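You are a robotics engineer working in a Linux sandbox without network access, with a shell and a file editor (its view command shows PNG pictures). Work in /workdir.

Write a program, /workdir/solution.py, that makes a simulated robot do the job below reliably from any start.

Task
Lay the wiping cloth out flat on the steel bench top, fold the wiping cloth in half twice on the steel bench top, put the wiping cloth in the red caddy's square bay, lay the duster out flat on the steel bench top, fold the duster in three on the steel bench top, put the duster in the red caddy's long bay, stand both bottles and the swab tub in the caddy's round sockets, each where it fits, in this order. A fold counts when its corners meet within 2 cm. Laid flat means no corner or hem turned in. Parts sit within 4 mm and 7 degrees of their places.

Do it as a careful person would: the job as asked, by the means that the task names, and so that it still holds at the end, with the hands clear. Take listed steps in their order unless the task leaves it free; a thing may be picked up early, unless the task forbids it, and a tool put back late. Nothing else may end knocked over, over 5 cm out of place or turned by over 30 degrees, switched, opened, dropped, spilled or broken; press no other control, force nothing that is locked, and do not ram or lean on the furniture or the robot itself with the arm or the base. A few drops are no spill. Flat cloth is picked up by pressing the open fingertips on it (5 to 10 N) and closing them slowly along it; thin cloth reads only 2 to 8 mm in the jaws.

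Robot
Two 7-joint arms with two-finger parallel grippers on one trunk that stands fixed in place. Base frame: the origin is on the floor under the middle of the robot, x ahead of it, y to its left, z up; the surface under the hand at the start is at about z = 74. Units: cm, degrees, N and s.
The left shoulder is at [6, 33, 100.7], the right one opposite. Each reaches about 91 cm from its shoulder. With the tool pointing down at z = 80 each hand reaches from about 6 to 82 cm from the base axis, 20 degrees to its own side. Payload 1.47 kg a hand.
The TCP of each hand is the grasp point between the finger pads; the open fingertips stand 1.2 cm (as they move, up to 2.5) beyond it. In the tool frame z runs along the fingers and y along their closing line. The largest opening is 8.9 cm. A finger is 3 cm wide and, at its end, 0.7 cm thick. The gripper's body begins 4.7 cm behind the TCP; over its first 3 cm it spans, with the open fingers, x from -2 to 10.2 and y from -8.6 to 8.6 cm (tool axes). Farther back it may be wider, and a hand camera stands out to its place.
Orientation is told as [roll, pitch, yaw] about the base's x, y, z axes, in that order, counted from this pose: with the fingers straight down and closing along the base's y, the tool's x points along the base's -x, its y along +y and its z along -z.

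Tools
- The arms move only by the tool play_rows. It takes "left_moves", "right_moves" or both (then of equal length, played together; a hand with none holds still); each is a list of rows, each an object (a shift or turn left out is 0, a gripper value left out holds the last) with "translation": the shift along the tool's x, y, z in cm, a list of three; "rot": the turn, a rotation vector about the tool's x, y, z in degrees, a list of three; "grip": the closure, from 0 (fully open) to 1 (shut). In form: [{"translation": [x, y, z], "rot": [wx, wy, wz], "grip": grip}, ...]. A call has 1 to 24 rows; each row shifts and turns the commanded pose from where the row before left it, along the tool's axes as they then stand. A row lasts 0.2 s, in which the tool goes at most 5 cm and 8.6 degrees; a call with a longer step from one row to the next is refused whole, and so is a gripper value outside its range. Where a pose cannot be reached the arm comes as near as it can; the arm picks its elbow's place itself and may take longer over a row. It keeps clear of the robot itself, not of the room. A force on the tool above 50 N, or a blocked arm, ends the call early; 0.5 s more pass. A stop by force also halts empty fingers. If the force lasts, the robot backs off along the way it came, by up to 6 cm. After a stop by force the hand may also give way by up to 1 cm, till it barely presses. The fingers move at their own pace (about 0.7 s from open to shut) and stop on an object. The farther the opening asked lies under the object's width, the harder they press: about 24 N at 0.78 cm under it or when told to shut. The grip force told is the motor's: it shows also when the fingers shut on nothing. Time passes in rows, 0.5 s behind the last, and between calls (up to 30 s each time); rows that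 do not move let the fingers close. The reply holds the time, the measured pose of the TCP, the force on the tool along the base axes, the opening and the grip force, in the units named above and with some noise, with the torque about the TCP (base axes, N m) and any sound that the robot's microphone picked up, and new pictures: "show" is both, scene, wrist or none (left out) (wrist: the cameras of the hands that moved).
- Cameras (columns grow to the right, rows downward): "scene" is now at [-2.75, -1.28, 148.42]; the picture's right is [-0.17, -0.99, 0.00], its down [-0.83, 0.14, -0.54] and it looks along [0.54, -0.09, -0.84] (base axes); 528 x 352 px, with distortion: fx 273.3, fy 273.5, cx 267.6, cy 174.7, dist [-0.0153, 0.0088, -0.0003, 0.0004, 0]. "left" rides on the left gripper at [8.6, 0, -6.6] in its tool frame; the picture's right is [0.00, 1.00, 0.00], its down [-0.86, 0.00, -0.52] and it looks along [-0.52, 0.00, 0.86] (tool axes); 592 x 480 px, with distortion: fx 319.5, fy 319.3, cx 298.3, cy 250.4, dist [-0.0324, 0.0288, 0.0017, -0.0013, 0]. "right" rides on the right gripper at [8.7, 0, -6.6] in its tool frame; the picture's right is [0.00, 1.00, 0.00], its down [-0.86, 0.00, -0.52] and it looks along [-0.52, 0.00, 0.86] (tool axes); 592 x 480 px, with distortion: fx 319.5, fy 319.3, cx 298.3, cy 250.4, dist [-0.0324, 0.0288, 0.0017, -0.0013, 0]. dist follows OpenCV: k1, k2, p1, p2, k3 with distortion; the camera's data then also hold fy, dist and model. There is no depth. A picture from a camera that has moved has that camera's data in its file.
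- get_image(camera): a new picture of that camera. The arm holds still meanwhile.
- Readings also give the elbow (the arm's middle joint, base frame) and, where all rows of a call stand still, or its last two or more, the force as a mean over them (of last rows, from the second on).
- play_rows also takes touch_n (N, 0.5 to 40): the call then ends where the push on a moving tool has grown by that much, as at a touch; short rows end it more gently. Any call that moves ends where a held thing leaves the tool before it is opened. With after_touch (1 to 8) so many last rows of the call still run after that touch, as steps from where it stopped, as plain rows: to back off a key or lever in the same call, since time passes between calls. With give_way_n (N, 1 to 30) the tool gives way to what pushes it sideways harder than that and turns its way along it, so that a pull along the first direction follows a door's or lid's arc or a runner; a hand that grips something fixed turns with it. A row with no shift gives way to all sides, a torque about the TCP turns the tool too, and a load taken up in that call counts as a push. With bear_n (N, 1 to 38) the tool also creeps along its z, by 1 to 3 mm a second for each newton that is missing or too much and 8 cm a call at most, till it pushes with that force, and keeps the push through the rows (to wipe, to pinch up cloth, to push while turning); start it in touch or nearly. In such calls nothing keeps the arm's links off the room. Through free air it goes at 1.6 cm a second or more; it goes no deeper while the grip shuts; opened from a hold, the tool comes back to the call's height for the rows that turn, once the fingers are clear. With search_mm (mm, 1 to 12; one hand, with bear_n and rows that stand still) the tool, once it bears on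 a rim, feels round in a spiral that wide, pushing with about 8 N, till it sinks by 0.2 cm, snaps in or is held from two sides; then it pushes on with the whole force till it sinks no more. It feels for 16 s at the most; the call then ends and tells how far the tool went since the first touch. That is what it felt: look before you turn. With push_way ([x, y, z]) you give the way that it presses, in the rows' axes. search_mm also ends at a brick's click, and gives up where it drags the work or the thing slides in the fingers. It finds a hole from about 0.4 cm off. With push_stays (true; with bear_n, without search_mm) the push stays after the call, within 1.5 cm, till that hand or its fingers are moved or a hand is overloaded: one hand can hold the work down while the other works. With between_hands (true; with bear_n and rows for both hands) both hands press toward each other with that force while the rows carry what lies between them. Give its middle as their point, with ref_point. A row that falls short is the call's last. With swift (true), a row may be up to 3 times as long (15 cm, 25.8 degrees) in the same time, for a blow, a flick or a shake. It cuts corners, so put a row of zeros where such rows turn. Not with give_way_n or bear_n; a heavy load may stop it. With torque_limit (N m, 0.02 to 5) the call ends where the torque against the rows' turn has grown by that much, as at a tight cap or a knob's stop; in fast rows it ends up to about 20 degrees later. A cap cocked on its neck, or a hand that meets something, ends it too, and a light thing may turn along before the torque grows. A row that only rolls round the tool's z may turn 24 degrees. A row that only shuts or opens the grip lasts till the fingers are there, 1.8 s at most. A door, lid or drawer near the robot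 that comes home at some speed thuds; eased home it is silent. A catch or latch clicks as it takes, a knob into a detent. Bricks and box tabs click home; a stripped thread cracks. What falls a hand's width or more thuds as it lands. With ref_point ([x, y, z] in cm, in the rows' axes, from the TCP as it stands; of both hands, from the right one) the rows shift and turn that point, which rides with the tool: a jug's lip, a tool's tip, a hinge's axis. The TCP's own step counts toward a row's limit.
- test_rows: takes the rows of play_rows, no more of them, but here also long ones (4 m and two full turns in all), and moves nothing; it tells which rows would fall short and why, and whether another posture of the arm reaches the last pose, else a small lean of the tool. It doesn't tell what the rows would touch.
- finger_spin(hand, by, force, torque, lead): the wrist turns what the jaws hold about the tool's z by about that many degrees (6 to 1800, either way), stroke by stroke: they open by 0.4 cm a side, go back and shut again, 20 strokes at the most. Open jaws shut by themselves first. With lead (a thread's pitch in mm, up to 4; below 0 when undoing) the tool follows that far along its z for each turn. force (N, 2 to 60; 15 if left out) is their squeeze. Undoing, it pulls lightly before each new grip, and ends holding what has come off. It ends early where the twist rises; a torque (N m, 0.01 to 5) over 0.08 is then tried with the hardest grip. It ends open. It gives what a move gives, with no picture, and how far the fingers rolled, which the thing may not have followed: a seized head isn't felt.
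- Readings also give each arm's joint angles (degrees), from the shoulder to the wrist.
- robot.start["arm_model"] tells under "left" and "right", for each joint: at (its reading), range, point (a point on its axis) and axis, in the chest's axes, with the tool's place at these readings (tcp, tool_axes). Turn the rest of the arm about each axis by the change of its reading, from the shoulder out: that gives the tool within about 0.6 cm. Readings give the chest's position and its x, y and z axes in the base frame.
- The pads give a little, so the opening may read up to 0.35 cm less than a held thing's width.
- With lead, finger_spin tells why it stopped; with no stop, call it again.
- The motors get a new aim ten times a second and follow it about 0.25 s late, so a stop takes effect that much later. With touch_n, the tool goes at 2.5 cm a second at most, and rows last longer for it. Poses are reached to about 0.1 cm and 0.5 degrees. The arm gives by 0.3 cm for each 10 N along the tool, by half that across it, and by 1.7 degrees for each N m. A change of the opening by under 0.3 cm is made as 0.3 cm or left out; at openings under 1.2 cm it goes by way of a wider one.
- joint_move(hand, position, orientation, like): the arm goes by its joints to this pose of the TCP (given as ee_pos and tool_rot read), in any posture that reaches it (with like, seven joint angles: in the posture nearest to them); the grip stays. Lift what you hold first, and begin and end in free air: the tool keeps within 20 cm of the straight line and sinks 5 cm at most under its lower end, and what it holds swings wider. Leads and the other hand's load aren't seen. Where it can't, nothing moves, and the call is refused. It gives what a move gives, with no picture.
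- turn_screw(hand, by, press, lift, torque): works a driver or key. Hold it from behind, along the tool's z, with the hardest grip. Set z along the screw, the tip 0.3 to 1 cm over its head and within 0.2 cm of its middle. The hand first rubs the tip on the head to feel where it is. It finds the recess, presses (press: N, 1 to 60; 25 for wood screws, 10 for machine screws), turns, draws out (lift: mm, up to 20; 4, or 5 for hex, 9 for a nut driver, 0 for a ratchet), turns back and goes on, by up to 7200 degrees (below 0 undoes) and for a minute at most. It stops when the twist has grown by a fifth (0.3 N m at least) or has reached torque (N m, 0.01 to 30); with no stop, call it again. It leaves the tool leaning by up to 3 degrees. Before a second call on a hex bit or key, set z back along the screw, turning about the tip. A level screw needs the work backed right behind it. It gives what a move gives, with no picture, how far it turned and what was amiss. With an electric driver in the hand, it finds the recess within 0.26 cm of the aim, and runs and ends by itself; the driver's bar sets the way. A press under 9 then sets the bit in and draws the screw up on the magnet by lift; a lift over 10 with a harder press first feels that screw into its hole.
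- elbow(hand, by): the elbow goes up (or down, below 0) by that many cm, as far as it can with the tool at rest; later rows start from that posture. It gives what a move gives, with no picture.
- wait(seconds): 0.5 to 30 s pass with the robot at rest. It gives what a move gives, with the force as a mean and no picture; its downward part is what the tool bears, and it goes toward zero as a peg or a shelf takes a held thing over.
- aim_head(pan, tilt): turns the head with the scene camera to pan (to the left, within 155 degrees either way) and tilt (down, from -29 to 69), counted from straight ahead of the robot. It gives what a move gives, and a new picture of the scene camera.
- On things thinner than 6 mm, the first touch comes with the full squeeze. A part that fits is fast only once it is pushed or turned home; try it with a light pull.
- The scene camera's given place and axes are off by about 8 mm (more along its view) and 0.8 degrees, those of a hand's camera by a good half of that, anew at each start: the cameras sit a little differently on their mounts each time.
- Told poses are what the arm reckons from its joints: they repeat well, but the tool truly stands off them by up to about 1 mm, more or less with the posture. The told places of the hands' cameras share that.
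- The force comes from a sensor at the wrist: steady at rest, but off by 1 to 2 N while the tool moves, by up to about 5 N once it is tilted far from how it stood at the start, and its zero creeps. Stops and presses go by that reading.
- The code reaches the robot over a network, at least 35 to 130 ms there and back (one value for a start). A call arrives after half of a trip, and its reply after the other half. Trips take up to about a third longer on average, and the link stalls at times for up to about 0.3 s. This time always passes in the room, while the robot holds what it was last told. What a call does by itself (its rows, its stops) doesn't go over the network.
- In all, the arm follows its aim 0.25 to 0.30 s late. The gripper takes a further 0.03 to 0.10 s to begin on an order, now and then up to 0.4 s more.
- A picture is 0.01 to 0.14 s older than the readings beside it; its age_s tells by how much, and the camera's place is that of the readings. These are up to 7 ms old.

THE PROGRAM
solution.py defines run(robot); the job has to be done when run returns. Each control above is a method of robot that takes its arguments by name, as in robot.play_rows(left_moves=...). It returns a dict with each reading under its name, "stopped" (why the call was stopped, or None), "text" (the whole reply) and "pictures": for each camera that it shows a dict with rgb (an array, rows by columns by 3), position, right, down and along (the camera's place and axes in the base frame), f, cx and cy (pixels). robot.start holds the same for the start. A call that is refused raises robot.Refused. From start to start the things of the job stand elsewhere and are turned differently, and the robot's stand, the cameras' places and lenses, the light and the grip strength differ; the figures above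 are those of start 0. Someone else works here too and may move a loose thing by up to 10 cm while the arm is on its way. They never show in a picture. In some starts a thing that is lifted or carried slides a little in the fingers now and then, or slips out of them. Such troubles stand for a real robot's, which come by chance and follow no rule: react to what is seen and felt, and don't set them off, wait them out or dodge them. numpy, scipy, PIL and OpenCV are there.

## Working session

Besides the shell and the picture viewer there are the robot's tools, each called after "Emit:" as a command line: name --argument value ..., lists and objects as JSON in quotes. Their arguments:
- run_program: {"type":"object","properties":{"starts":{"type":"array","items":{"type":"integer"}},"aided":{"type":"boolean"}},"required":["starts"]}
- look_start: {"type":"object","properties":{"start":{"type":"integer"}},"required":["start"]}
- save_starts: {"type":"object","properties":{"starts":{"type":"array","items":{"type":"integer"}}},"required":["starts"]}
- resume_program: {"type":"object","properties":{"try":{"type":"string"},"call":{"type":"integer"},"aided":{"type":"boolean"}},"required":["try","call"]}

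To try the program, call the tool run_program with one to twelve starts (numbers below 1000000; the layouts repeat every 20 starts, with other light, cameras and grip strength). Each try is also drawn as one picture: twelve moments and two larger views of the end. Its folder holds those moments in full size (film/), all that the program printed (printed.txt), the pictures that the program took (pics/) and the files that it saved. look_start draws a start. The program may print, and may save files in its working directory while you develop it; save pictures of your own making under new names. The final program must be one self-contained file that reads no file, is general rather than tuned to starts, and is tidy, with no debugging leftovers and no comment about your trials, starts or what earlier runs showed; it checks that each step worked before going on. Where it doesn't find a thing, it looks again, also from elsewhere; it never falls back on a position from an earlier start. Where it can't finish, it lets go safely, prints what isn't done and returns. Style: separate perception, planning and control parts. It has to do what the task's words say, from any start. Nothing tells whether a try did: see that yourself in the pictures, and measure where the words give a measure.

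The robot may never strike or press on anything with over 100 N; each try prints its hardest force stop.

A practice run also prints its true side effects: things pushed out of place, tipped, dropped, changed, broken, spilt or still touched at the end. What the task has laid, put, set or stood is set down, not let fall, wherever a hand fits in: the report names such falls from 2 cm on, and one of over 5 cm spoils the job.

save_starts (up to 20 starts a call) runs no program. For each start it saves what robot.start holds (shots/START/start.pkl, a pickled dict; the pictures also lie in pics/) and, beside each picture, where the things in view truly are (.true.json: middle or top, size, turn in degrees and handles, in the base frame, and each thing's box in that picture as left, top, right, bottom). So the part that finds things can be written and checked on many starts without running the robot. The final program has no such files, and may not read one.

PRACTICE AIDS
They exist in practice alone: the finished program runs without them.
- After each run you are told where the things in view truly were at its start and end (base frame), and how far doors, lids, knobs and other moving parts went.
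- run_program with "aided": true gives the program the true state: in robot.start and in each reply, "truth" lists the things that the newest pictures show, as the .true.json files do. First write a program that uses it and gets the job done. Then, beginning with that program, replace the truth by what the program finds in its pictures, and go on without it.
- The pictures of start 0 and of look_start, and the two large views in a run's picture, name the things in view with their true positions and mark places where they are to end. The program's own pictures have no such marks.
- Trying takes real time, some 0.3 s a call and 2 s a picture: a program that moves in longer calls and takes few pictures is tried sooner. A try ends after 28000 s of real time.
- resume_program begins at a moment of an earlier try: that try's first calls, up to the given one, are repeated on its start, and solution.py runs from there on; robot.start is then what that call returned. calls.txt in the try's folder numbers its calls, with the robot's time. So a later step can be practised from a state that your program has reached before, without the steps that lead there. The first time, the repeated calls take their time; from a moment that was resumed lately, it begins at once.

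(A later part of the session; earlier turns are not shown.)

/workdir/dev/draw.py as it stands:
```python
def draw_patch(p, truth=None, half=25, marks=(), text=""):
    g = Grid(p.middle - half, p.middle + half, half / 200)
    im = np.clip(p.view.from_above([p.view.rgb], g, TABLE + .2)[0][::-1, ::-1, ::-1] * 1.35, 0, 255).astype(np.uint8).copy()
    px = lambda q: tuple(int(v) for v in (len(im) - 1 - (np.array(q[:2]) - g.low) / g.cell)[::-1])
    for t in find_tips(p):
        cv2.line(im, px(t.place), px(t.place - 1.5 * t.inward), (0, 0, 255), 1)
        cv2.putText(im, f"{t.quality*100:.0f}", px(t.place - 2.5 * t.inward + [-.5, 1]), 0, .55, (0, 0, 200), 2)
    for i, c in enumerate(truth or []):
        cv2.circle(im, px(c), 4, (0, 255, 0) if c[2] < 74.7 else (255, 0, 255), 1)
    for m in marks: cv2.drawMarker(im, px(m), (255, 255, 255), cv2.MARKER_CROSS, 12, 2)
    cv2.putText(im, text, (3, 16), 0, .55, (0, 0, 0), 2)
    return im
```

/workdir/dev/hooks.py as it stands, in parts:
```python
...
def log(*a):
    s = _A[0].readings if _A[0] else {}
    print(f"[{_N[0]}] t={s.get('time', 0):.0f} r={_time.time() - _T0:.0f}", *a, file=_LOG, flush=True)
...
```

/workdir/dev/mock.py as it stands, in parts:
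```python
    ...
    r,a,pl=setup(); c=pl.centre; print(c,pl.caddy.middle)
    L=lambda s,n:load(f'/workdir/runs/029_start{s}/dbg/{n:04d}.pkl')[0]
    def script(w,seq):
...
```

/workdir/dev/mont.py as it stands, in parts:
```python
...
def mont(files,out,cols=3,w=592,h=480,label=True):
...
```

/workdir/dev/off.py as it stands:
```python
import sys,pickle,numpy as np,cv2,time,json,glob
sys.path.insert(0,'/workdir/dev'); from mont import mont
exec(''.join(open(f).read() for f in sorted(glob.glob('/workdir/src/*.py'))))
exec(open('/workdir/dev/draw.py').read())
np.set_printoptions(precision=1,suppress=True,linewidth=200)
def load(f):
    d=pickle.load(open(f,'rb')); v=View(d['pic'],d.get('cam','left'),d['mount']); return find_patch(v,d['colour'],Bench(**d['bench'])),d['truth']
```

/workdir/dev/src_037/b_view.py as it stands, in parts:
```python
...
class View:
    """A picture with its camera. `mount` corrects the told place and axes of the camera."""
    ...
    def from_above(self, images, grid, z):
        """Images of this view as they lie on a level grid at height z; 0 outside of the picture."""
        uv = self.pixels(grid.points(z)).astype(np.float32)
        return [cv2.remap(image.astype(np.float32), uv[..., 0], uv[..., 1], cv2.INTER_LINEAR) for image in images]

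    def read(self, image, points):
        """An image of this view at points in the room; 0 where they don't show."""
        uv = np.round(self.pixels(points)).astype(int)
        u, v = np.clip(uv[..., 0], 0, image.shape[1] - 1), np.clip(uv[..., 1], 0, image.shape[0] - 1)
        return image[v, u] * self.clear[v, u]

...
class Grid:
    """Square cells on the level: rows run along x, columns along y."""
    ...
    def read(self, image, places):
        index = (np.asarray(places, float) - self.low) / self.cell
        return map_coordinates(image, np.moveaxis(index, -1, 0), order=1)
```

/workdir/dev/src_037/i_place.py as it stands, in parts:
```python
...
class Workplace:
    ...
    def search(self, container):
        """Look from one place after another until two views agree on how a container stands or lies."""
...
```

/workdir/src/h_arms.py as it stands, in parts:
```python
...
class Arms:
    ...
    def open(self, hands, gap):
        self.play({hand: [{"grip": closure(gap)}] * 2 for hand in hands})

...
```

```bash
cd /workdir; cat > dev/flow.py <<'E'
import sys,re,glob
run=sys.argv[1]; only=sys.argv[2].split(',') if len(sys.argv)>2 and sys.argv[2] else None; col=sys.argv[3] if len(sys.argv)>3 else None
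for d in sorted(glob.glob(f'/workdir/runs/{run}_start*'),key=lambda d:int(d.split('start')[-1])):
    s=d.split('start')[-1]
    if only and s not in only: continue
    print('\n==',s,end=' '); act=[]
    for l in open(d+'/log.txt'):
        m=re.match(r'\[(\d+)\] t=(\d+) r=(\d+) (.*)',l)
        if not m: continue
        n,t,r,x=m.groups(); x=re.sub(r'\s+',' ',x).replace('[ ','[').strip()
        if x.startswith('SEE'):
            if col and x[4]!=col: act=[]; continue
            a=float(re.search(r'area (\S+)',x).group(1)); k=re.search(r'short \[(.*?)\] z \[(.*?)\] unev (\S+) (.)',x)
            if k and a>.7:
                cs=' '.join(f"{float(o):.1f}"+(f"^{float(z):.1f}" if float(z)>.25 else '') for o,z in zip(k[1].split(),k[2].split()))
                print(f"\n  {' '.join(act)} -> {n}{'r' if k[4]=='r' else ''}: {cs} u{float(k[3]):.1f}",end='')
            else: print(f" {' '.join(act)}>{n}:{a:.2f}",end='')
            act=[]
        elif x.startswith('> smooth'): act.append(x[9:].replace(' ',''))
        elif x.startswith('> spread'): act.append('FLIP' if 'flip' in x else 'SPR')
        elif x.startswith(('pinched',)): 
            if 'hem' in x or not act: act.append('<'+re.search(r'\[(.*)\]',x).group(1).replace(' ','')+'>')
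        elif x.startswith(('taut','joint_move','follow:')): pass
        elif x.startswith('FLAT'): print(f'\n  FLAT t={t}',end='')
        elif x.startswith('JUDGE'): print('\n  '+re.sub(r' z \[.*','',x),end='')
        elif x.startswith('END'): print(f' END t={t}',end='')
        elif x.startswith('> '): act.append(x[2:])
        else: act.append('{'+x[:60]+'}')
E
python3 dev/flow.py 038 79,80,81,83,85,86 y
```

```text
== 79  >73:0.23 push>85:0.55 SPR>101:0.50
  SPR -> 123: 0.9 2.0 0.9^0.7 0.4 u1.6
  0p1p -> 136: 0.3 0.6^0.4 0.9^0.7 0.3 u0.5
   -> 139r: 0.2 0.5^0.4 0.8^0.7 0.4 u0.6
  FLAT t=260 <0.24,0.24>>155:0.31
  JUDGE 1.62 len 25.7 24.8 across [3.5 8.4] along [-0.2 -1.1] lay_in_bay <0.29>>176:0.45
  JUDGE 8.03 len 22.9 24.8 across [4.3 7. ] along [1.9 4.1] {RAISE Setback the corners of the duster don't meet}>178:0.45 fetch {felt 0.31 over the lowest 4.51} put_down>196:0.35 SPR>214:0.37 push>224:0.42 SPR>245:0.46
  SPR -> 264: 1.2 1.6^1.1 0.8^1.3 5.3 u3.0
  0p3p -> 275: 0.2 1.6^1.1 0.7^1.3 5.3 u2.8
  1p2p -> 288: 0.1 0.4^1.1 0.5^0.7 5.3 u2.8 FLIP>309:0.84
  SPR -> 330: 0.8^1.2 4.8^1.4 2.1^2.4 4.0^2.6 u4.5
  2h1h {! stopped in row 3 (right hand): the held thing left the too} -> 341: 1.0^1.2 0.2^0.9 0.6 4.0^2.6 u2.5
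  3p0C -> 355: 1.2^0.6 0.2^0.9 0.5 1.2^2.5 u1.4
  3C0C -> 369: 1.1^0.6 0.1^0.9 0.6 0.9 u1.4
  FLAT t=761 <0.77,0.24>>385:0.35
  JUDGE 1.33 len 25.5 23.9 across [11.2 8.4] along [0.2 -1.4] lay_in_bay <0.29>>405:0.36
  JUDGE 1.65 len 18.3 24.2 across [10.9 4. ] along [0.7 6.7] END t=834
== 80  >49:0.27 push>59:0.53 SPR>76:0.46
  SPR -> 99: 1.4 0.4 1.0^0.3 9.3^0.7 u4.3
  0p3h -> 112: 0.5 0.4 1.2^0.3 9.5^0.5 u4.1
  2p3h -> 123: 0.8 0.2 0.7^0.3 9.7^0.6 u4.2
  FLIP -> 146: 0.1^0.5 1.6^1.5 0.9 5.7 u3.9
  3h2C -> 155: 0.3^0.5 1.6^1.5 0.4 5.7 u2.8
  0C3h -> 169: 0.4^0.5 1.6^1.5 0.4 5.6 u2.7
  1C2p -> 181: 0.3^0.5 0.4^0.8 0.5 5.6 u2.7
  FLIP -> 203: 0.3 2.0^0.6 0.5 2.8^3.0 u2.0
  1C2C -> 217: 0.3 2.2 0.8 2.7^3.0 u2.2
  0C3C -> 231: 1.6 2.1 0.6 0.6^1.8 u2.3
  1p0C -> 245: 0.7 0.6 0.5 0.4^1.8 u0.9
  1p2p -> 258: 0.8 0.7 0.3 0.6^1.7 u1.2
  0C3p -> 272: 0.5 0.5 0.3 0.6^1.0 u1.1
  1p0p -> 285: 0.5 0.4 0.3 0.5^1.0 u0.6
   -> 288r: 0.3 0.6 0.4 0.4^1.0 u0.7
  FLAT t=580 <0.99,0.24>>305:0.34
  JUDGE 0.53 len 25.4 26.3 across [8.4 7. ] along [-0.5 0.5] lay_in_bay <0.29>>327:0.42
  JUDGE 10.00 len 24.8 21.4 across [6.9 3.6] along [3.4 -0.1] {RAISE Setback the corners of the duster don't meet}>329:0.41 fetch {felt 0.27 over the lowest 4.51} put_down>348:0.51 SPR>368:0.57 SPR>389:0.38 SPR>407:0.55 SPR>427:0.40 push>437:0.31 shake_loose put_down>453:0.34 SPR>474:0.41 push>484:0.40 SPR>506:0.56
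  SPR -> 526: 1.3^1.1 1.8^1.2 0.3 5.2 u3.3
  0p3h -> 538: 1.1^1.1 1.6^1.2 0.4 5.0^0.5 u3.4
  1p2p -> 551: 1.0^1.0 0.6^1.0 0.8 4.9^0.5 u3.5 END t=1167
== 81  >49:0.21 push>59:0.35 SPR>79:0.56
  SPR -> 98: 0.5 3.9 0.9^1.1 1.9 u2.6
  0p3p -> 106: 0.2 3.8 0.9^1.0 0.5 u2.2
  1p2p -> 119: 0.2 4.5 0.6^0.8 0.4 u2.9
  FLIP -> 139: 0.1^0.4 3.5^2.4 0.2 1.3^1.6 u2.1
  1C2C -> 153: 0.1^0.4 0.6^0.6 1.0 1.2^1.6 u1.3
  0C3C -> 167: 0.4^0.3 0.7^0.8 1.1 0.5^1.0 u1.4
  1p2C -> 181: 0.5^0.3 0.5^0.9 1.0 0.6^1.0 u1.2
  0p3p -> 194: 0.3^0.3 0.5^1.0 1.0 0.2^0.9 u1.0
  1p2C -> 209: 0.4^0.4 0.4^1.0 1.1 0.3^0.8 u1.2
  1p2C -> 224: 0.4^0.4 0.1^0.9 1.2 0.3^0.7 u1.0
   -> 227r: 0.5^0.4 0.4^0.9 1.1 0.3^0.7 u1.0
  FLAT t=452 <0.28,0.24>>245:0.34
  JUDGE 0.97 len 25.6 26.5 across [7.1 7.2] along [-0.6 0.3] lay_in_bay <0.32>>265:0.56
  JUDGE 9.65 len 26.3 24.6 across [5. 4.4] along [-2.2 -3.9] {RAISE Setback the corners of the duster don't meet}>267:0.55 fetch {felt 0.28 over the lowest 4.52} put_down>285:0.43 SPR>307:0.49 SPR>327:0.78
  SPR -> 348: 0.1 1.8^2.1 1.0^1.4 1.5^1.8 u1.2
  2p3p -> 362: 0.1 1.5^1.9 0.2^0.8 0.5^1.1 u0.8
  1p0p -> 370: 0.4 1.1^1.4 0.1^0.8 0.4^1.1 u1.0
  3p0p -> 378: 0.4 1.0^1.4 0.1^0.8 0.2^1.1 u0.5
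   -> 381r: 0.5 1.2^1.4 0.2^0.8 0.4^1.1 u0.8
  FLAT t=778 <0.24,0.28>>397:0.35
  JUDGE 0.71 len 25.9 24.8 across [7.8 9.1] along [1.2 0.1] lay_in_bay <0.36>>417:0.33
  JUDGE 0.71 len 21.8 25.4 across [0.7 4.9] along [-0.2 3.4] END t=859
== 83  >107:0.23 push>117:0.35 SPR>137:0.41
  SPR -> 156: 0.6^0.7 2.8 3.1 1.1 u3.8
  1h2h -> 169: 0.6^0.7 2.5 2.6 1.1 u3.3
  0h3h -> 182: 0.5 2.6 2.6 0.7 u2.6
  0h3h -> 195: 0.4 2.5 2.7 0.9 u2.5
  FLIP -> 216: 0.5^0.5 3.7^0.3 3.3^0.7 1.1^1.4 u4.4
  1h2h {! stopped in row 3 (left hand): the held thing left the tool} -> 229: 0.6^0.5 0.4 0.2 0.9^1.4 u0.6
  0C3C -> 243: 1.1^0.4 0.4 0.3 1.9^0.8 u1.5
  0C3C -> 257: 0.9^0.4 0.4 0.2 1.9^0.8 u1.7
  FLIP -> 278: 0.7 2.7^1.0 3.8^1.9 1.1^0.6 u3.4
  1h2h {! stopped in row 3 (left hand): the held thing left the tool} -> 291: 0.5 1.2^0.5 0.7^0.7 1.1^0.6 u1.0
  0C3C -> 303: 0.8 1.2^0.5 0.6^0.7 0.8^0.4 u1.4
  1C0C -> 317: 1.2 0.5 0.5^0.7 0.8^0.4 u1.3
  2C3p -> 326: 1.2 0.5 1.2^0.5 0.1^0.5 u1.1
  0C3p -> 338: 0.5 0.4^0.3 1.1^0.4 0.4^0.5 u1.2
  2p3p -> 349: 0.5 0.3 0.5^0.4 0.2^0.5 u0.5
   -> 352r: 0.3 0.4 0.5^0.4 0.2^0.5 u0.5
  FLAT t=673 <0.3,1.0>>369:0.35
  JUDGE 1.35 len 25.1 26.2 across [8.4 8.9] along [-0.6 0.5] lay_in_bay <0.33>>389:0.36
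  JUDGE 3.19 len 24.3 24.0 across [6. 8.2] along [2.5 2.2] {RAISE Setback the corners of the duster don't meet}>391:0.36 fetch {felt 0.33 over the lowest 4.48} put_down>409:0.21 SPR>432:0.38 SPR>455:0.43
  SPR -> 478: 1.9 0.9 0.4^0.9 2.9^1.8 u3.1
  3p2h -> 491: 1.5 0.4 0.1^0.4 1.8 u1.8
  0p3C -> 505: 1.4 0.4 0.1^0.5 1.4 u1.7
  FLIP -> 527: 1.2^1.4 2.7^1.9 0.5^0.3 1.4^0.9 u2.0
  1C0C -> 541: 0.7^1.0 0.9^0.8 0.4^0.3 1.4^0.9 u1.4
  2C3C -> 555: 0.7^1.0 1.2^1.0 0.6 0.7^0.7 u1.4
  1C2p -> 569: 0.9^1.0 1.1^1.0 0.2 0.6^0.7 u1.3
  0p3p -> 582: 0.4^1.1 1.1^1.0 0.2 0.4^0.8 u0.9
   -> 585r: 0.3^1.1 1.2^1.0 0.2 0.4^0.8 u0.9
  FLAT t=1177 <1.0,1.0>>603:0.36
  JUDGE 0.84 len 25.2 25.9 across [8.1 9.1] along [0.1 0.8] END t=1229
== 85  >110:0.24 push>120:0.36 SPR>141:0.44
  SPR -> 162: 0.9^0.8 3.3^0.7 4.7 0.3 u5.2
  1h2h -> 173: 0.6^0.8 2.7^0.7 4.8 0.4 u5.1
  1h2h -> 184: 0.7^0.8 2.3^0.7 4.7 0.5 u5.1
  FLIP -> 206: 0.6^1.7 3.2^1.0 0.4 2.2^0.3 u3.5
  0h3h {! stopped in row 3 (right hand): the held thing left the too} -> 219: 0.8^0.4 3.1^1.0 0.5 2.5^1.8 u1.8
  1C2C -> 228: 0.7^0.4 1.2^0.9 1.0 2.5^1.8 u1.9
  0C3C -> 242: 1.0^0.5 1.2^1.0 1.0 2.1^0.9 u2.0
  FLIP -> 263: 1.1 3.3^1.5 1.1^2.2 1.6^0.6 u4.2
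  1h2h {! stopped in row 3 (left hand): the held thing left the tool} -> 274: 1.0 1.4^1.0 0.9 1.5^0.6 u1.7
  0C3C -> 288: 0.3 1.4^1.0 0.7 1.1 u1.6
  1C2C -> 302: 0.5 1.1 1.0^0.3 0.6 u1.5
  FLAT t=600 <0.28,1.01>>319:0.37
  JUDGE 2.50 len 25.9 25.9 across [8.9 9.1] along [0.7 0.7] lay_in_bay <0.25>>334:0.38
  JUDGE 2.10 len 25.5 25.6 across [9.2 9.2] along [0.6 0.7] {NOT IN BAY [9.3 48.1]} lay_in_bay <0.28>>355:0.46
  JUDGE 10.00 len 25.3 21.4 across [2.6 3.1] along [7.3 3.2] {RAISE Setback the corners of the duster don't meet}>357:0.46 fetch {felt 0.28 over the lowest 4.48} put_down>377:0.35 SPR>397:0.38 SPR>420:0.37 SPR>441:0.51
  SPR -> 460: 11.2 2.3 0.5^0.7 3.1 u10.0
  SPR -> 480: 0.4 1.4^0.8 0.6^1.0 1.4 u1.5
  2p3p -> 493: 0.3 1.5^0.8 0.2^0.8 1.1^0.3 u1.5
  1p0p -> 504: 0.1 0.6 0.1^0.7 1.0^0.3 u1.0
  3C0p -> 513: 0.5 0.6 0.1^0.7 2.4 u2.7
  FLIP -> 534: 0.9^1.1 2.1^1.0 0.2 2.1^1.1 u1.4 END t=1136
== 86  >74:0.21 push {MOVED}>81:0.21 push>90:0.38 {MOVED}>99:0.38 SPR>116:0.74 {MOVED}>126:0.73
  SPR -> 145: 0.2 1.3 1.5^1.2 0.6 u1.1
  {MOVED} -> 155: 0.2 1.4 1.5^1.2 0.7 u1.2
  1p2p -> 167: 0.3 0.6 1.3^0.9 0.7 u0.7
   -> 170r: 0.1 0.5 1.1^0.9 0.4 u0.9
  0p3p -> 182: 0.2 0.6 1.2^0.8 0.7 u0.8
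   -> 185r: 0.4 0.6 1.1^0.8 0.7 u1.0
  2p3p -> 194: 0.3 0.7 0.9^0.7 0.3 u0.6
   -> 197r: 0.6 0.6 0.7^0.7 0.4 u0.6
  FLAT t=400 <0.24,0.24>>213:0.36
  JUDGE 1.01 len 26.4 26.7 across [8.5 8.1] along [0.4 0.7] lay_in_bay <0.27>>234:0.38
  JUDGE 3.10 len 26.1 21.4 across [2.1 0.7] along [6.8 2.1] {RAISE Setback the corners of the duster don't meet}>236:0.38 fetch {felt 0.12 over the lowest 4.47} put_down>255:0.28 SPR>275:0.34 {MOVED}>283:0.33 SPR>305:0.43 {MOVED}>315:0.43
  SPR -> 334: 2.5^0.7 5.9 0.7^0.8 2.1 u3.4
  1h0h {! stopped in row 3 (right hand): the held thing left the too} -> 347: 0.6^1.3 7.1 0.5^0.7 1.9 u5.5
  1h2p -> 360: 0.5^1.3 6.0 0.9^0.7 1.7 u3.3
  2p3p -> 371: 0.7^1.3 6.0 0.6^0.3 1.6 u3.8
  {MOVED} -> 380: 0.7^1.3 5.9 0.6^0.3 1.6 u4.0
  1h2p -> 392: 0.7^1.4 5.5 0.7^0.5 1.5^0.3 u2.8
  0p3p -> 405: 1.2^0.9 5.7 0.7^0.5 1.6 u2.9
  {MOVED} -> 413: 1.2^0.9 5.7 0.7^0.5 1.6 u3.2
  0p1h -> 423: 1.1^0.9 6.0 0.6^0.5 1.5^0.6 u3.6
  1h2p -> 436: 1.1^0.9 5.5 0.7^0.5 1.5^0.5 u2.6
  0C3p -> 448: 1.5^0.4 5.5 0.6^0.5 1.6^0.3 u2.9
  {MOVED} -> 456: 1.5^0.4 5.6 0.6^0.5 1.6^0.3 u2.6
  0p1h -> 466: 1.1^0.6 5.9 0.7^0.5 1.4^0.6 u3.1
  1h2p -> 479: 1.0^0.6 4.9 0.8^0.5 1.4^0.5 u2.6
  0C3p -> 491: 2.4^1.2 4.9 0.7^0.5 1.6 u3.1
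  {MOVED} -> 499: 2.3^1.2 5.0 0.7^0.5 1.6 u3.1
  1h0p -> 511: 0.5^1.0 3.3 0.7^0.5 1.4^0.5 u1.4
  2p3p -> 519: 0.5^1.0 2.5 0.6^0.4 1.5^0.3 u1.8
  {MOVED} -> 527: 0.5^1.0 2.5 0.6^0.4 1.5^0.3 u1.8
  1h2p -> 539: 0.6^1.0 1.8 0.7^0.5 1.4^0.4 u1.3
  0p3p -> 550: 1.4^0.9 1.4 0.5^0.4 1.8 u2.1
  {MOVED} -> 560: 1.5^0.9 1.4 0.5^0.4 1.8 u2.1
  0p3p -> 570: 1.1^0.9 1.3 0.5^0.4 1.4^0.4 u1.3
  2p3C -> 579: 0.9^0.9 1.4 0.2^0.4 2.8 u2.8
  {MOVED} -> 589: 0.9^0.9 1.4 0.3^0.4 2.9 u2.8
  2p3p -> 596: 1.0^0.9 1.4 0.8^0.4 1.9 u1.8
  1h2p -> 609: 0.8^0.9 1.6 0.3^0.4 1.9 u1.6
  {MOVED} -> 619: 0.8^0.9 1.5 0.3^0.4 1.9 u1.7
  2p3p -> 626: 0.8^0.9 1.4 0.7^0.3 1.9 u1.7
  1p2p -> 639: 0.8^0.9 0.9 0.2^0.5 1.8 u1.8 END t=1429
```

```bash
cd /workdir; python3 dev/flow.py 038 78,84,87 b
```

```text
== 78  >64:0.35 SPR>82:0.40
  SPR -> 102: 0.3^0.5 0.6 2.0^0.5 0.9 u1.6
  3p2p -> 114: 0.2^0.5 0.5 0.5 0.5 u0.6
   -> 117r: 0.3^0.5 0.3 0.4 0.4 u0.5
  FLIP -> 138: 0.5 1.3^1.5 2.0 1.4 u1.7
  0h1h -> 151: 0.4^0.3 1.3^1.4 2.0 1.5 u1.8
  3h2h -> 163: 0.6^0.3 1.2^1.4 1.4 1.0 u1.6
  3h2h -> 175: 0.4^0.3 1.1^1.4 1.4 1.0 u1.6
  FLIP -> 196: 0.4 0.7 1.1^0.5 3.3^0.3 u3.7
  3h2h {! stopped in row 3 (left hand): the held thing left the tool} -> 208: 0.2 0.9 1.4^1.8 1.3^1.9 u1.3
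  0C1h -> 221: 0.2 1.0 1.3^1.9 1.2^1.8 u1.5
  0p1h -> 233: 0.5 1.1 1.2^1.9 1.2^1.8 u1.5
  FLAT t=515 <0.24,0.27>>251:0.52
  JUDGE 1.62 pairs [1.9 4.5 27.8 29.7 30.7 27. ] <0.39>>274:0.28
  JUDGE 2.65 pairs [3.4 4.6 2.5 0.8 4.1 3.9] {RAISE Setback the corners of the wiping cloth don't meet}>276:0.28 SPR>298:0.64
  SPR -> 319: 0.2^0.7 1.7^1.7 6.2^1.2 4.4^2.2 u5.2
  2h3h {! stopped in row 3 (right hand): the held thing left the too} -> 330: 0.2^0.6 1.9^1.7 0.7^1.8 1.0 u1.7
  1p2h -> 343: 0.4^0.7 0.7^1.1 0.1 0.6 u0.8
   -> 346r: 0.5^0.7 0.7^1.1 0.3 0.5 u0.8
  FLAT t=775 <0.24,0.24>>364:0.52
  JUDGE 0.64 pairs [29.2 29.1 1.4 1. 29.2 29.1] <0.69>>387:0.26
  JUDGE 1.17 pairs [2.8 1. 1.6 1.2 2.4 1.6] lay_in_bay>409:0.25
  JUDGE 0.65 pairs [2.1 0.6 1.3 1.7 1.1 1.9] END t=923
== 84  >43:0.34
  SPR -> 64: 0.3 0.3 2.6 1.4 u1.7
  3p2p -> 76: 0.3 0.1 0.7^0.3 0.6 u0.7
   -> 79r: 0.2 0.2 0.4^0.3 0.7 u0.7
  FLIP -> 99: 1.6^0.5 1.5^1.9 0.4^1.0 0.4^0.9 u1.3
  0C1C -> 112: 0.8 1.5^0.7 0.3^0.8 0.4^1.0 u1.0
  3C2C -> 125: 0.8 1.4^0.7 0.2^0.6 0.9^0.6 u1.0
  0p1C -> 138: 0.2 1.6^0.7 0.2^0.6 0.7^0.7 u1.1
  1C2p -> 151: 0.1 1.8 0.5^0.6 0.6^0.8 u1.9 FLIP>172:0.87
  SPR -> 193: 1.6^1.1 1.2^0.3 0.5^0.6 0.8 u1.4
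  1C0C -> 206: 0.6^0.6 2.1^0.4 0.5^0.6 0.6 u2.1
  2C1C -> 219: 0.7^0.7 2.4 1.0^0.4 0.4 u2.4
  2C3C -> 232: 0.6^0.6 2.3 3.5 0.8 u3.6
  FLIP -> 254: 0.3 3.1^1.7 0.7^0.6 0.5^0.4 u2.1
  2C1C -> 267: 0.3 0.7^0.3 1.2 0.6 u1.1
  3C0C -> 280: 0.5 0.6^0.4 1.1 1.9 u1.8
  2C3C -> 293: 0.3 0.4^0.6 0.9 2.2 u2.1
  FLIP -> 315: 0.6^0.9 1.3^0.5 0.5 1.1^0.4 u1.2
  1C2C -> 328: 0.4^0.9 1.6^0.4 3.6 1.1^0.4 u2.2
  2C3C -> 341: 0.4^0.9 1.4^0.4 0.3 1.3 u1.4
  1C0C -> 354: 0.8^0.5 1.4^0.5 0.3 0.9 u1.3
  FLAT t=798 <0.25,0.25>>371:0.52
  JUDGE 0.67 pairs [1.2 0.8 28.9 28.4 29.3 28.1] <0.4>>395:0.26
  JUDGE 0.80 pairs [1.3 1. 0.5 1.6 0.9 1.1] lay_in_bay>417:0.25
  JUDGE 0.54 pairs [1.4 1.1 0.3 2. 0.9 1.5] END t=934
== 87  >52:0.36
  SPR -> 72: 0.2^0.6 0.4 2.9 1.8 u2.0
  3p2p -> 84: 0.0^0.5 0.4 2.1 0.7 u0.8
  2p1p -> 94: 0.1^0.6 0.2 0.5 0.6 u0.6
   -> 97r: 0.2^0.6 0.1 0.6 0.6 u0.5
  FLIP -> 118: 0.5 0.9^1.1 0.5^1.4 0.6^0.8 u0.6
  0C1C -> 131: 1.0 1.3^0.3 0.5^1.4 0.6^0.8 u1.4
  3C2C -> 142: 1.0 1.3^0.3 0.6^1.1 0.8^0.7 u1.4
  0C1C -> 155: 0.7 1.4 0.5^1.1 0.7^0.7 u1.4
  FLAT t=326 <0.23,0.23>>172:0.51
  JUDGE 0.68 pairs [1.2 1.4 28.8 29.2 29.7 28.3] <0.42>>196:0.26
  JUDGE 0.82 pairs [0.9 2.3 2.5 0.9 1.6 2.1] lay_in_bay>219:0.25
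  JUDGE 0.57 pairs [1.4 1.3 1.4 1.2 0.9 1.8] END t=467
```

```bash
cd /workdir; cat dev/pick.py; ls runs/038_start80/dbg | tr '\n' ' '; ls runs/038_start80/film; sed -n '/^\[305\]/,/^\[329\]/p' runs/038_start80/log.txt | cut -c1-220
```

```text
import sys; exec(open('/workdir/dev/off.py').read())
# pick.py run cols size half s:n ...
run,cols,size,half=sys.argv[1],int(sys.argv[2]),int(sys.argv[3]),float(sys.argv[4]); ims=[]
for a in sys.argv[5:]:
  s,ns=a.split(':')
  for n in ns.split(','):
    d=pickle.load(open(f'/workdir/runs/{run}_start{s}/dbg/{int(n):04d}.pkl','rb')); v=View(d['pic'],d.get('cam','left'),d['mount']); t=d['truth']
    p=find_patch(v,d['colour'],Bench(**d['bench'])); m=p.box()[0]; g=Grid(m-half,m+half,2*half/size)
    im=v.from_above([v.rgb],g,74.5)[0][::-1,::-1,::-1][:size,:size]; ch=0 if d['colour']=='blue' else 2
    med=np.median(v.from_above([v.rgb],p.grid,74.5)[0][...,2-ch][p.inside>1]); im=np.clip((im[...,ch:ch+1]/med-1)*300+im/med*170,0,255).astype(np.uint8).copy()
    for i,c in enumerate(t.get('own_corners',[])):
        px=tuple(int(x) for x in (size-1-(np.array(c[:2])-g.low)/g.cell)[::-1]); cv2.circle(im,px,3,(0,0,255),1); cv2.putText(im,str(i),(px[0]+3,px[1]-3),0,.35,(0,0,255),1)
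    cv2.putText(im,f'{s}:{n}',(2,14),0,.5,(0,255,0),1); ims.append(im)
mont(ims,'/workdir/pics/m.png',cols,size,size)
0026.pkl 0026.png 0036.pkl 0036.png 0046.pkl 0046.png 0049.pkl 0049.png 0059.pkl 0059.png 0076.pkl 0076.png 0099.pkl 0099.png 0112.pkl 0112.png 0123.pkl 0123.png 0146.pkl 0146.png 0155.pkl 0155.png 0169.pkl 0169.png 0181.pkl 0181.png 0203.pkl 0203.png 0217.pkl 0217.png 0231.pkl 0231.png 0245.pkl 0245.png 0258.pkl 0258.png 0272.pkl 0272.png 0285.pkl 0285.png 0288.pkl 0288.png 0305.pkl 0305.png 0327.pkl 0327.png 0329.pkl 0329.png 0348.pkl 0348.png 0368.pkl 0368.png 0389.pkl 0389.png 0407.pkl 0407.png 0427.pkl 0427.png 0437.pkl 0437.png 0453.pkl 0453.png 0474.pkl 0474.png 0484.pkl 0484.png 0506.pkl 0506.png 0526.pkl 0526.png 0538.pkl 0538.png 0551.pkl 0551.png g313.png survey.sv 00_0s.png
01_33s.png
02_80s.png
03_120s.png
04_200s.png
05_283s.png
06_450s.png
07_611s.png
08_730s.png
09_857s.png
10_1025s.png
11_1167s.png
[305] t=611 r=718 SEE yellow area 0.34 open 0.36 top 76.1 sides [27.   9.4 26.6  9. ] dents [0.3 0.3 0.1 0. ] wav 0.1 skew 0.5 
[305] t=611 r=718 JUDGE 0.53 len 25.4 26.3 across [8.4 7. ] along [-0.5  0.5] z [0.5 1.3 0.1 0.2]
[306] t=611 r=718 > lay_in_bay
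[313] t=624 r=735 pinched hem [0.29]
[327] t=656 r=790 SEE yellow area 0.42 open 0.42 top 79.1  
[327] t=656 r=790 JUDGE 10.00 len 24.8 21.4 across [6.9 3.6] along [ 3.4 -0.1] z [2.  1.2 1.6 0.5]
[327] t=656 r=790 RAISE Setback the corners of the duster don't meet
[329] t=658 r=792 SEE yellow area 0.41 open 0.42 top 79.1 sides [26.5  8.7 27.  14. ] dents [0.6 0.  0.6 0.5] wav 0.5 skew 1.8 
```

```bash
cd /workdir; python3 - <<'E'
exec(open('/workdir/dev/off.py').read())
import glob
ims=[]
for s,a,b in ((77,213,233),(79,155,176),(80,305,327),(81,245,265),(83,369,389),(86,213,234)):
    d=f'runs/038_start{s}/dbg/'
    g=sorted(glob.glob(d+'g*.png'),key=lambda f:int(f.split('/g')[-1][:-4]))[0]
    ims.append(cv2.resize(cv2.imread(g)[120:,100:500],(360,324)))
    for n in (a,b):
        k=pickle.load(open(d+f'{n:04d}.pkl','rb')); v=View(k['pic'],k['cam'],k['mount']); C=np.array(k['truth']['own_corners']); m=C[:,:2].mean(0)
        G=Grid(m-19,m+19,38/360); im=v.from_above([v.rgb],G,75)[0][::-1,::-1,::-1][:360,:360].astype(np.uint8).copy()
        for i,c in enumerate(C):
            px=tuple(int(x) for x in (359-(c[:2]-G.low)/G.cell)[::-1]); cv2.circle(im,px,3,(0,0,255),1); cv2.putText(im,str(i),(px[0]+3,px[1]-3),0,.45,(0,0,255),1)
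        cv2.putText(im,f'{s}:{n}',(2,14),0,.5,(0,255,0),1); ims.append(im)
mont(ims,'/workdir/pics/m.png',6,300,300)
E
```

```text
(no output)
```

View /workdir/pics/m.png

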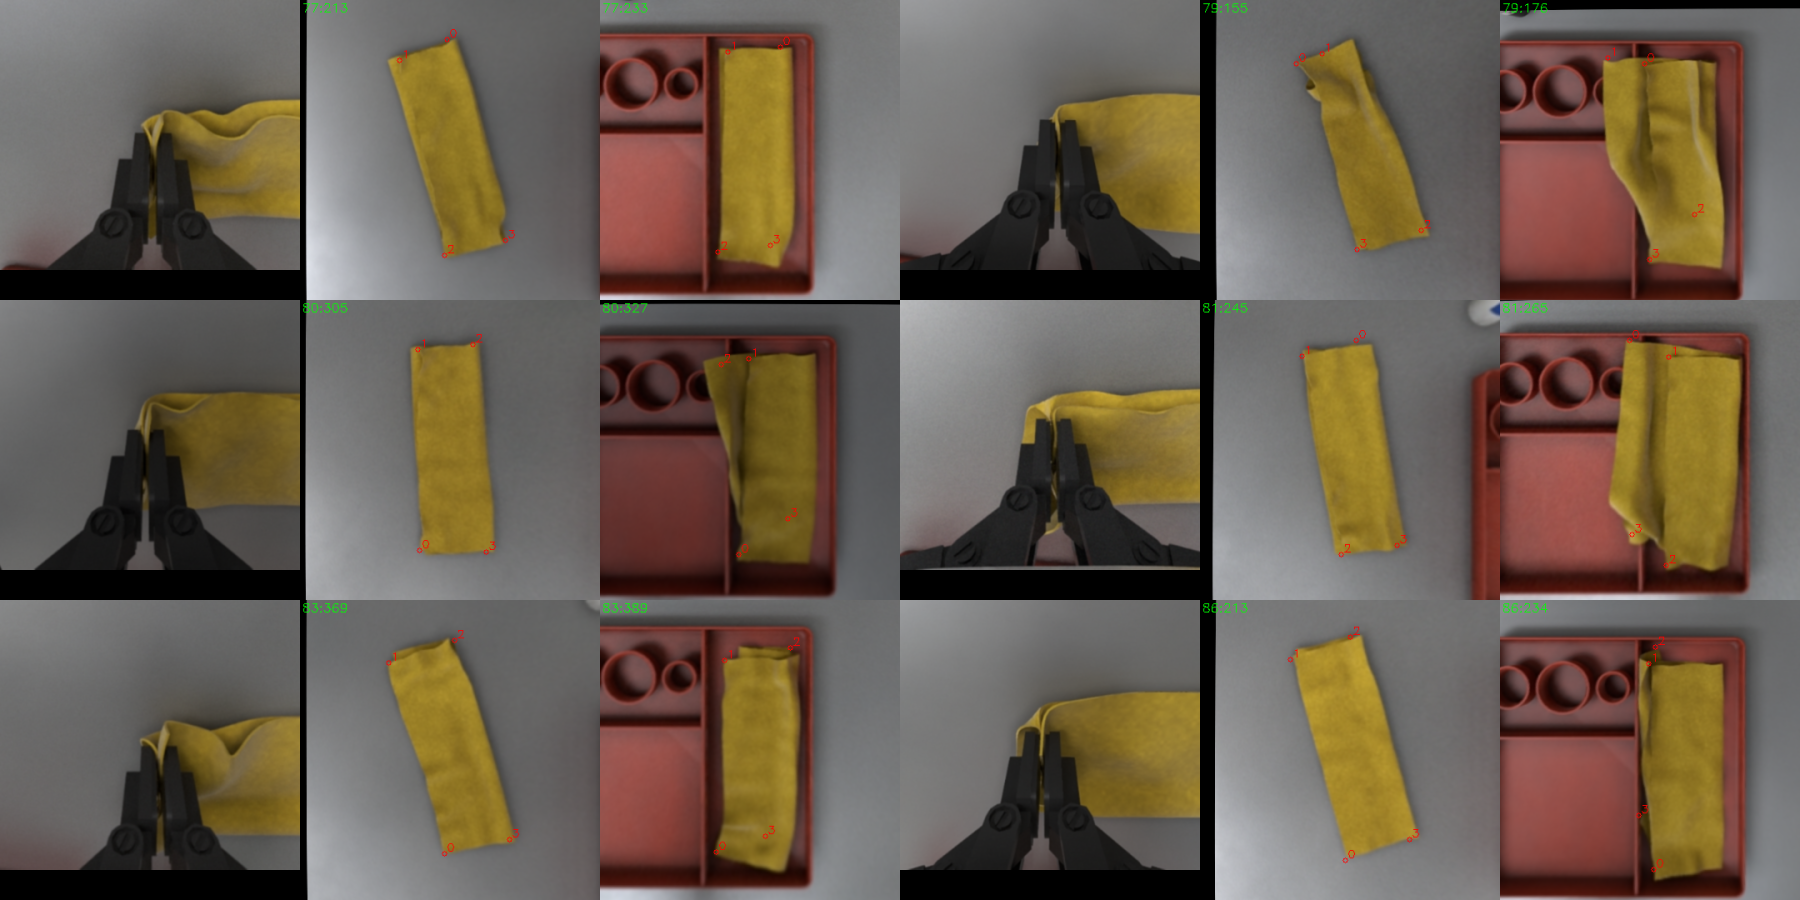

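```bash
cd /workdir; cat dev/hem.py | head -40; for r in $(ls runs | cut -c1-3 | sort -u); do for d in runs/${r}_start*; do [ -f $d/log.txt ] && awk -v d=$d '/JUDGE.*across/{j=$0; if(p){print d, o, substr($0,index($0,"JUDGE"),90); p=0}} /lay_in_bay|stow/{if(j)p=1} /pinched/{o=substr($0,index($0,"pinched"))}' $d/log.txt; done; done | sed 's/runs\///' | cut -c1-170
```

```text
import sys; exec(open('/workdir/dev/off.py').read())
rows=[]
for f in sorted(glob.glob('/workdir/runs/03[0-3]_start*/dbg/*.pkl')+glob.glob('/workdir/runs/029_start*/dbg/*.pkl')):
    d=pickle.load(open(f,'rb')); t=d['truth']
    if not t or t.get('lies_open',0)<.94: continue
    p,t=load(f); q=fit_quad(p); side=29.7 if d['colour']=='blue' else 26.9
    cl=WIPING_CLOTH if d['colour']=='blue' else DUSTER
    if q is None or unevenness(p,cl)>1.5: continue
    C=np.array(t['own_corners'])
    tips=np.array([p.outline[np.argmax(p.outline@unit(c-q.middle))] for c in q.corners])
    idx=[np.argmin(np.hypot(*(C[:,:2]-c).T)) for c in q.corners]; C=C[idx]
    err=np.hypot(*(C[:,:2]-tips).T); ch=np.hypot(*(np.roll(tips,-1,0)-tips).T); tl=np.linalg.norm(np.roll(C,-1,0)-C,axis=1)
    rows.append((d['colour'][0],f.split('/')[-3][:3]+':'+f.split('/')[-3].split('start')[1]+':'+str(int(f[-8:-4])),d.get('cam','left')[0],t['lies_open'],round(unevenness(p,cl),2),err,ch-side,tl-side,C[:,2]-74,p.area/side**2))
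pickle.dump(rows,open('/tmp/hem.pkl','wb'))
for r in sorted(rows,key=lambda r:(r[0],r[6].min())): print(*r[:5],'err %.1f'%r[5].max(),'chord',r[6],'true %.1f'%r[7].min(),'z %.1f'%r[8].max(),'%.3f'%r[9])
030_start44 pinched (22.0,) [0.92] JUDGE 3.49 len 22.8 22.6 across [9.8 7.1] along [0.3 0.2] z [0.9 2.8 1.1 0.5]
037_start67 pinched hem [0.2] JUDGE 10.00 len 24.8 18.2 across [5.4 2.2] along [ -3.6 -10.6] z [2.9 1.6 0.5 4. ]
037_start74 pinched hem [0.31] JUDGE 0.97 len 24.9 26.6 across [6.8 8.4] along [0.2 1.9] z [2.5 3.4 1.  0.5]
038_start77 pinched hem [0.33] JUDGE 1.19 len 25.4 25.1 across [6.7 6.5] along [-0.9 -1.2] z [2.4 2.1 0.5 0.6]
038_start79 pinched hem [0.29] JUDGE 8.03 len 22.9 24.8 across [4.3 7. ] along [1.9 4.1] z [3.3 0.5 1.2 2.2]
038_start79 pinched hem [0.29] JUDGE 1.65 len 18.3 24.2 across [10.9  4. ] along [0.7 6.7] z [0.8 0.5 2.5 1.4]
038_start80 pinched hem [0.29] JUDGE 10.00 len 24.8 21.4 across [6.9 3.6] along [ 3.4 -0.1] z [2.  1.2 1.6 0.5]
038_start81 pinched hem [0.32] JUDGE 9.65 len 26.3 24.6 across [5.  4.4] along [-2.2 -3.9] z [1.5 1.7 2.6 3.1]
038_start81 pinched hem [0.36] JUDGE 0.71 len 21.8 25.4 across [0.7 4.9] along [-0.2  3.4] z [0.5 0.5 3.5 1.8]
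038_start83 pinched hem [0.33] JUDGE 3.19 len 24.3 24.0 across [6.  8.2] along [2.5 2.2] z [1.3 0.6 0.5 0.5]
038_start85 pinched hem [0.25] JUDGE 2.10 len 25.5 25.6 across [9.2 9.2] along [0.6 0.7] z [0.9 0.5 0.3 0.4]
038_start85 pinched hem [0.28] JUDGE 10.00 len 25.3 21.4 across [2.6 3.1] along [7.3 3.2] z [2.2 0.9 3.8 0.5]
038_start86 pinched hem [0.27] JUDGE 3.10 len 26.1 21.4 across [2.1 0.7] along [6.8 2.1] z [2.5 1.4 0.5 1.7]
```

```bash
cd /workdir; cat src/f_plan.py; for n in 4 5 6 7 8 9 10; do echo "--- n$n"; wc -l dev/n$n.py; grep -n "^def \|^class " dev/n$n.py | tr '\n' ' '; done
```

```text
# ================================================================ planning

SHOULDERS = {"left": np.array([6.0, 33.0, 100.7]), "right": np.array([6.0, -33.0, 100.7])}
UPPER_ARM, FOREARM, WRIST_BEHIND, WRIST_ASIDE = 29.8, 35.1, 24.7, 7.6
NEAREST = 22.5
FINGERTIP = 2.45
WIDEST = 8.9
TRAVEL_HEIGHT = TABLE + 16.0


@dataclass
class Pose:
    """A hand: the point between its shut fingertips, its turn about the vertical, the way its fingers
    swing out of the vertical (a level vector in degrees), and its opening (None keeps it)."""
    tip: np.ndarray
    yaw: float
    lean: np.ndarray = field(default_factory=lambda: np.zeros(2))
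    gap: float = None

    @property
    def axes(self):
        tilt = Rotation.from_rotvec([self.lean[1], -self.lean[0], 0], degrees=True)
        return (tilt * Rotation.from_euler("z", self.yaw, degrees=True)).as_matrix() @ np.diag([-1.0, 1.0, -1.0])

    @property
    def tcp(self):
        return self.tip - FINGERTIP * self.axes[:, 2]

    @property
    def xy(self):
        return self.tip[:2]

    def but(self, **changes):
        return replace(self, **changes)

    def moved(self, shift=(0.0, 0.0), up=0.0):
        return self.but(tip=self.tip + at(shift, up))

    def raised_to(self, z):
        return self.but(tip=at(self.tip, z))

    def blend(self, other, share):
        return Pose(self.tip + share * (other.tip - self.tip), self.yaw + share * (other.yaw - self.yaw),
                    self.lean + share * (other.lean - self.lean), other.gap)


def fingers_short(gap):
    """How far the fingertips draw back as the hand opens."""
    return FINGERTIP - float(np.interp(gap, [0, 2.2, 4.0, 6.2, 8.9], [2.44, 2.53, 2.44, 2.08, 1.25]))


def wrist_of(hand, pose):
    along = pose.axes[:, 2]
    behind = pose.tcp - WRIST_BEHIND * along
    back = SHOULDERS[hand] - behind
    return behind + WRIST_ASIDE * unit(back - (back @ along) * along)


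def too_near(hand, pose):
    return apart((pose.tcp - WRIST_BEHIND * pose.axes[:, 2])[:2], SHOULDERS[hand][:2]) < NEAREST


def in_reach(hand, pose):
    return apart(wrist_of(hand, pose), SHOULDERS[hand]) < UPPER_ARM + FOREARM - 1.5 and not too_near(hand, pose)


def within_reach(hand, pose):
    """The pose, leaning from or toward the shoulder as much as it takes to reach it."""
    way = unit(pose.xy - SHOULDERS[hand][:2]) * (-1 if too_near(hand, pose) else 1)
    for lean in range(0, 50, 2):
        leaning = pose.but(lean=pose.lean + lean * way)
        if in_reach(hand, leaning):
            break
    return leaning


def middle_yaw(hand, place):
    """The yaw in the middle of the wrist's range."""
    return 180 + heading(np.asarray(place)[:2] - SHOULDERS[hand][:2])


def wrist_strain(hand, pose):
    return abs(pose.yaw - middle_yaw(hand, pose.tip))


def upright_posture(hand, pose):
    """Rough joint angles for a pose, with the elbow above the line from the shoulder to the hand."""
    side = 1 if hand == "left" else -1
    to_wrist = wrist_of(hand, pose) - SHOULDERS[hand]
    span = min(apart(to_wrist, 0), UPPER_ARM + FOREARM)
    rise = math.degrees(math.asin(to_wrist[2] / apart(to_wrist, 0)))
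    at_shoulder = math.degrees(math.acos((UPPER_ARM ** 2 + span ** 2 - FOREARM ** 2) / (2 * UPPER_ARM * span)))
    at_elbow = math.degrees(math.acos((UPPER_ARM ** 2 + FOREARM ** 2 - span ** 2) / (2 * UPPER_ARM * FOREARM)))
    pitch, bend = 80 - rise - at_shoulder, 198 - at_elbow
    lean = pose.lean @ unit(to_wrist[:2])
    return [-side * heading(to_wrist), pitch, 0.0, bend, 0.0, 180 - pitch - bend - lean,
            side * (pose.yaw - middle_yaw(hand, pose.tip))]


def closing_yaw(hand, place, direction):
    """The easiest yaw at which the fingers close along a direction."""
    return wrap(heading(direction) - 90, middle_yaw(hand, place), 180)


def bulk(hand, pose):
    """Spheres (x, y, z, radius) that hold a hand, its camera and its forearm."""
    half = (WIDEST if pose.gap is None else pose.gap) / 2
    own = np.array([[0, half, 1, 1.6], [0, -half, 1, 1.6], [0, half, -2, 1.8], [0, -half, -2, 1.8],
                    [0, half + 1.6, -6, 2.4], [0, -half - 1.6, -6, 2.4], [8.6, 0, -7.8, 3.2], [6, 0, -11, 3.0],
                    [0, 0, -12, 5.4], [0, 0, -16, 5.4], [0, 0, -20, 5.4], [0, 0, -25, 5.4]], float)
    own[:, :3] = pose.tcp + own[:, :3] @ pose.axes.T
    wrist = wrist_of(hand, pose)
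    span = min(apart(wrist, SHOULDERS[hand]), UPPER_ARM + FOREARM)
    back = unit(SHOULDERS[hand] - wrist)
    along = (FOREARM ** 2 + span ** 2 - UPPER_ARM ** 2) / (2 * span)
    elbow = wrist + along * back + math.sqrt(max(FOREARM ** 2 - along ** 2, 0)) * unit([0, 0, 1] - back[2] * back)
    return np.vstack([own, [[*(wrist + share * (elbow - wrist)), 6.0] for share in (0, 0.2, 0.4, 0.6, 0.8)]])


def room_between(first, second):
    """The smallest gap between two sets of spheres."""
    return float((np.linalg.norm(first[:, None, :3] - second[:, :3], axis=2) - first[:, 3:] - second[:, 3]).min())


def hands_room(poses):
    return room_between(*(bulk(hand, poses[hand]) for hand in HANDS))


def view_pose(hand, place, yaw, height):
    """A pose from which the hand's camera, `height` above the bench, has a place in the middle of its free view."""
    pose = Pose(at(place, TABLE + height - 9.0), yaw, gap=WIDEST)
    return within_reach(hand, pose.moved(-toward(yaw) * (0.33 * height - 8.6)))


def aside(hand, pose):
    """A place on the hand's own side where it can turn freely."""
    return Pose(np.array([38.0, 38.0 if hand == "left" else -20.0, max(pose.tip[2], TRAVEL_HEIGHT + 5)]), pose.yaw)


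def side_by_side(middle, line, span, yaws):
    """Both hands on a line that runs from the right one to the left one; close hands lean apart."""
    lean = float(np.interp(span, [10, 20], [14, 0]))
    return {hand: Pose(middle + at(way * line * span / 2, 0), yaws[hand], -way * lean * line)
            for hand, way in zip(HANDS, (1, -1))}
--- n4
75 dev/n4.py
2:def spread(self, plan, variant): 40:def shorts(patch): 43:def main(robot): --- n5
24 dev/n5.py
4:def practise(w, patch, lips, times): 14:def main(robot): --- n6
91 dev/n6.py
4:def staged(self, grips, force, top=TABLE + 0.2, shifts=None, slack=0.0): 18:def halve(self, patch, quad, way, layers): 36:def probe(w, patch, facing): 47:def apex_plan(quad, cloth, caddy): 53:def carry_over(w, patch, apex, lay, into_bay): 71:def practise(w, patch, ways): 80:def main(robot): --- n7
15 dev/n7.py
2:def snap(arms, cam, name): 4:def main(robot): --- n8
63 dev/n8.py
1:def snap(arms, cam, name): 3:def squeeze(self, hands): 8:def take_by_tent(self, patch, quad, way): 37:def halve2(self, patch, quad, way): 53:def side(w, name): 56:def main(robot): --- n9
77 dev/n9.py
2:def snap(arms, cam, name): 4:def dump(w): 12:def flip_up(arms, grip, out, nip): 23:def press_out(arms, way, floor): 31:def carry_duster(w, patch, mode, into_bay): 58:def practise(w, patch, modes): 65:def main(robot): --- n10
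42 dev/n10.py
2:def snap(arms, cam, name): 5:def _lifted(s, r, grips, *a, **k): 9:def _carried(s, r, wp, **k): 14:def best_hem(w, patch, quad): 18:def main(robot): 
```

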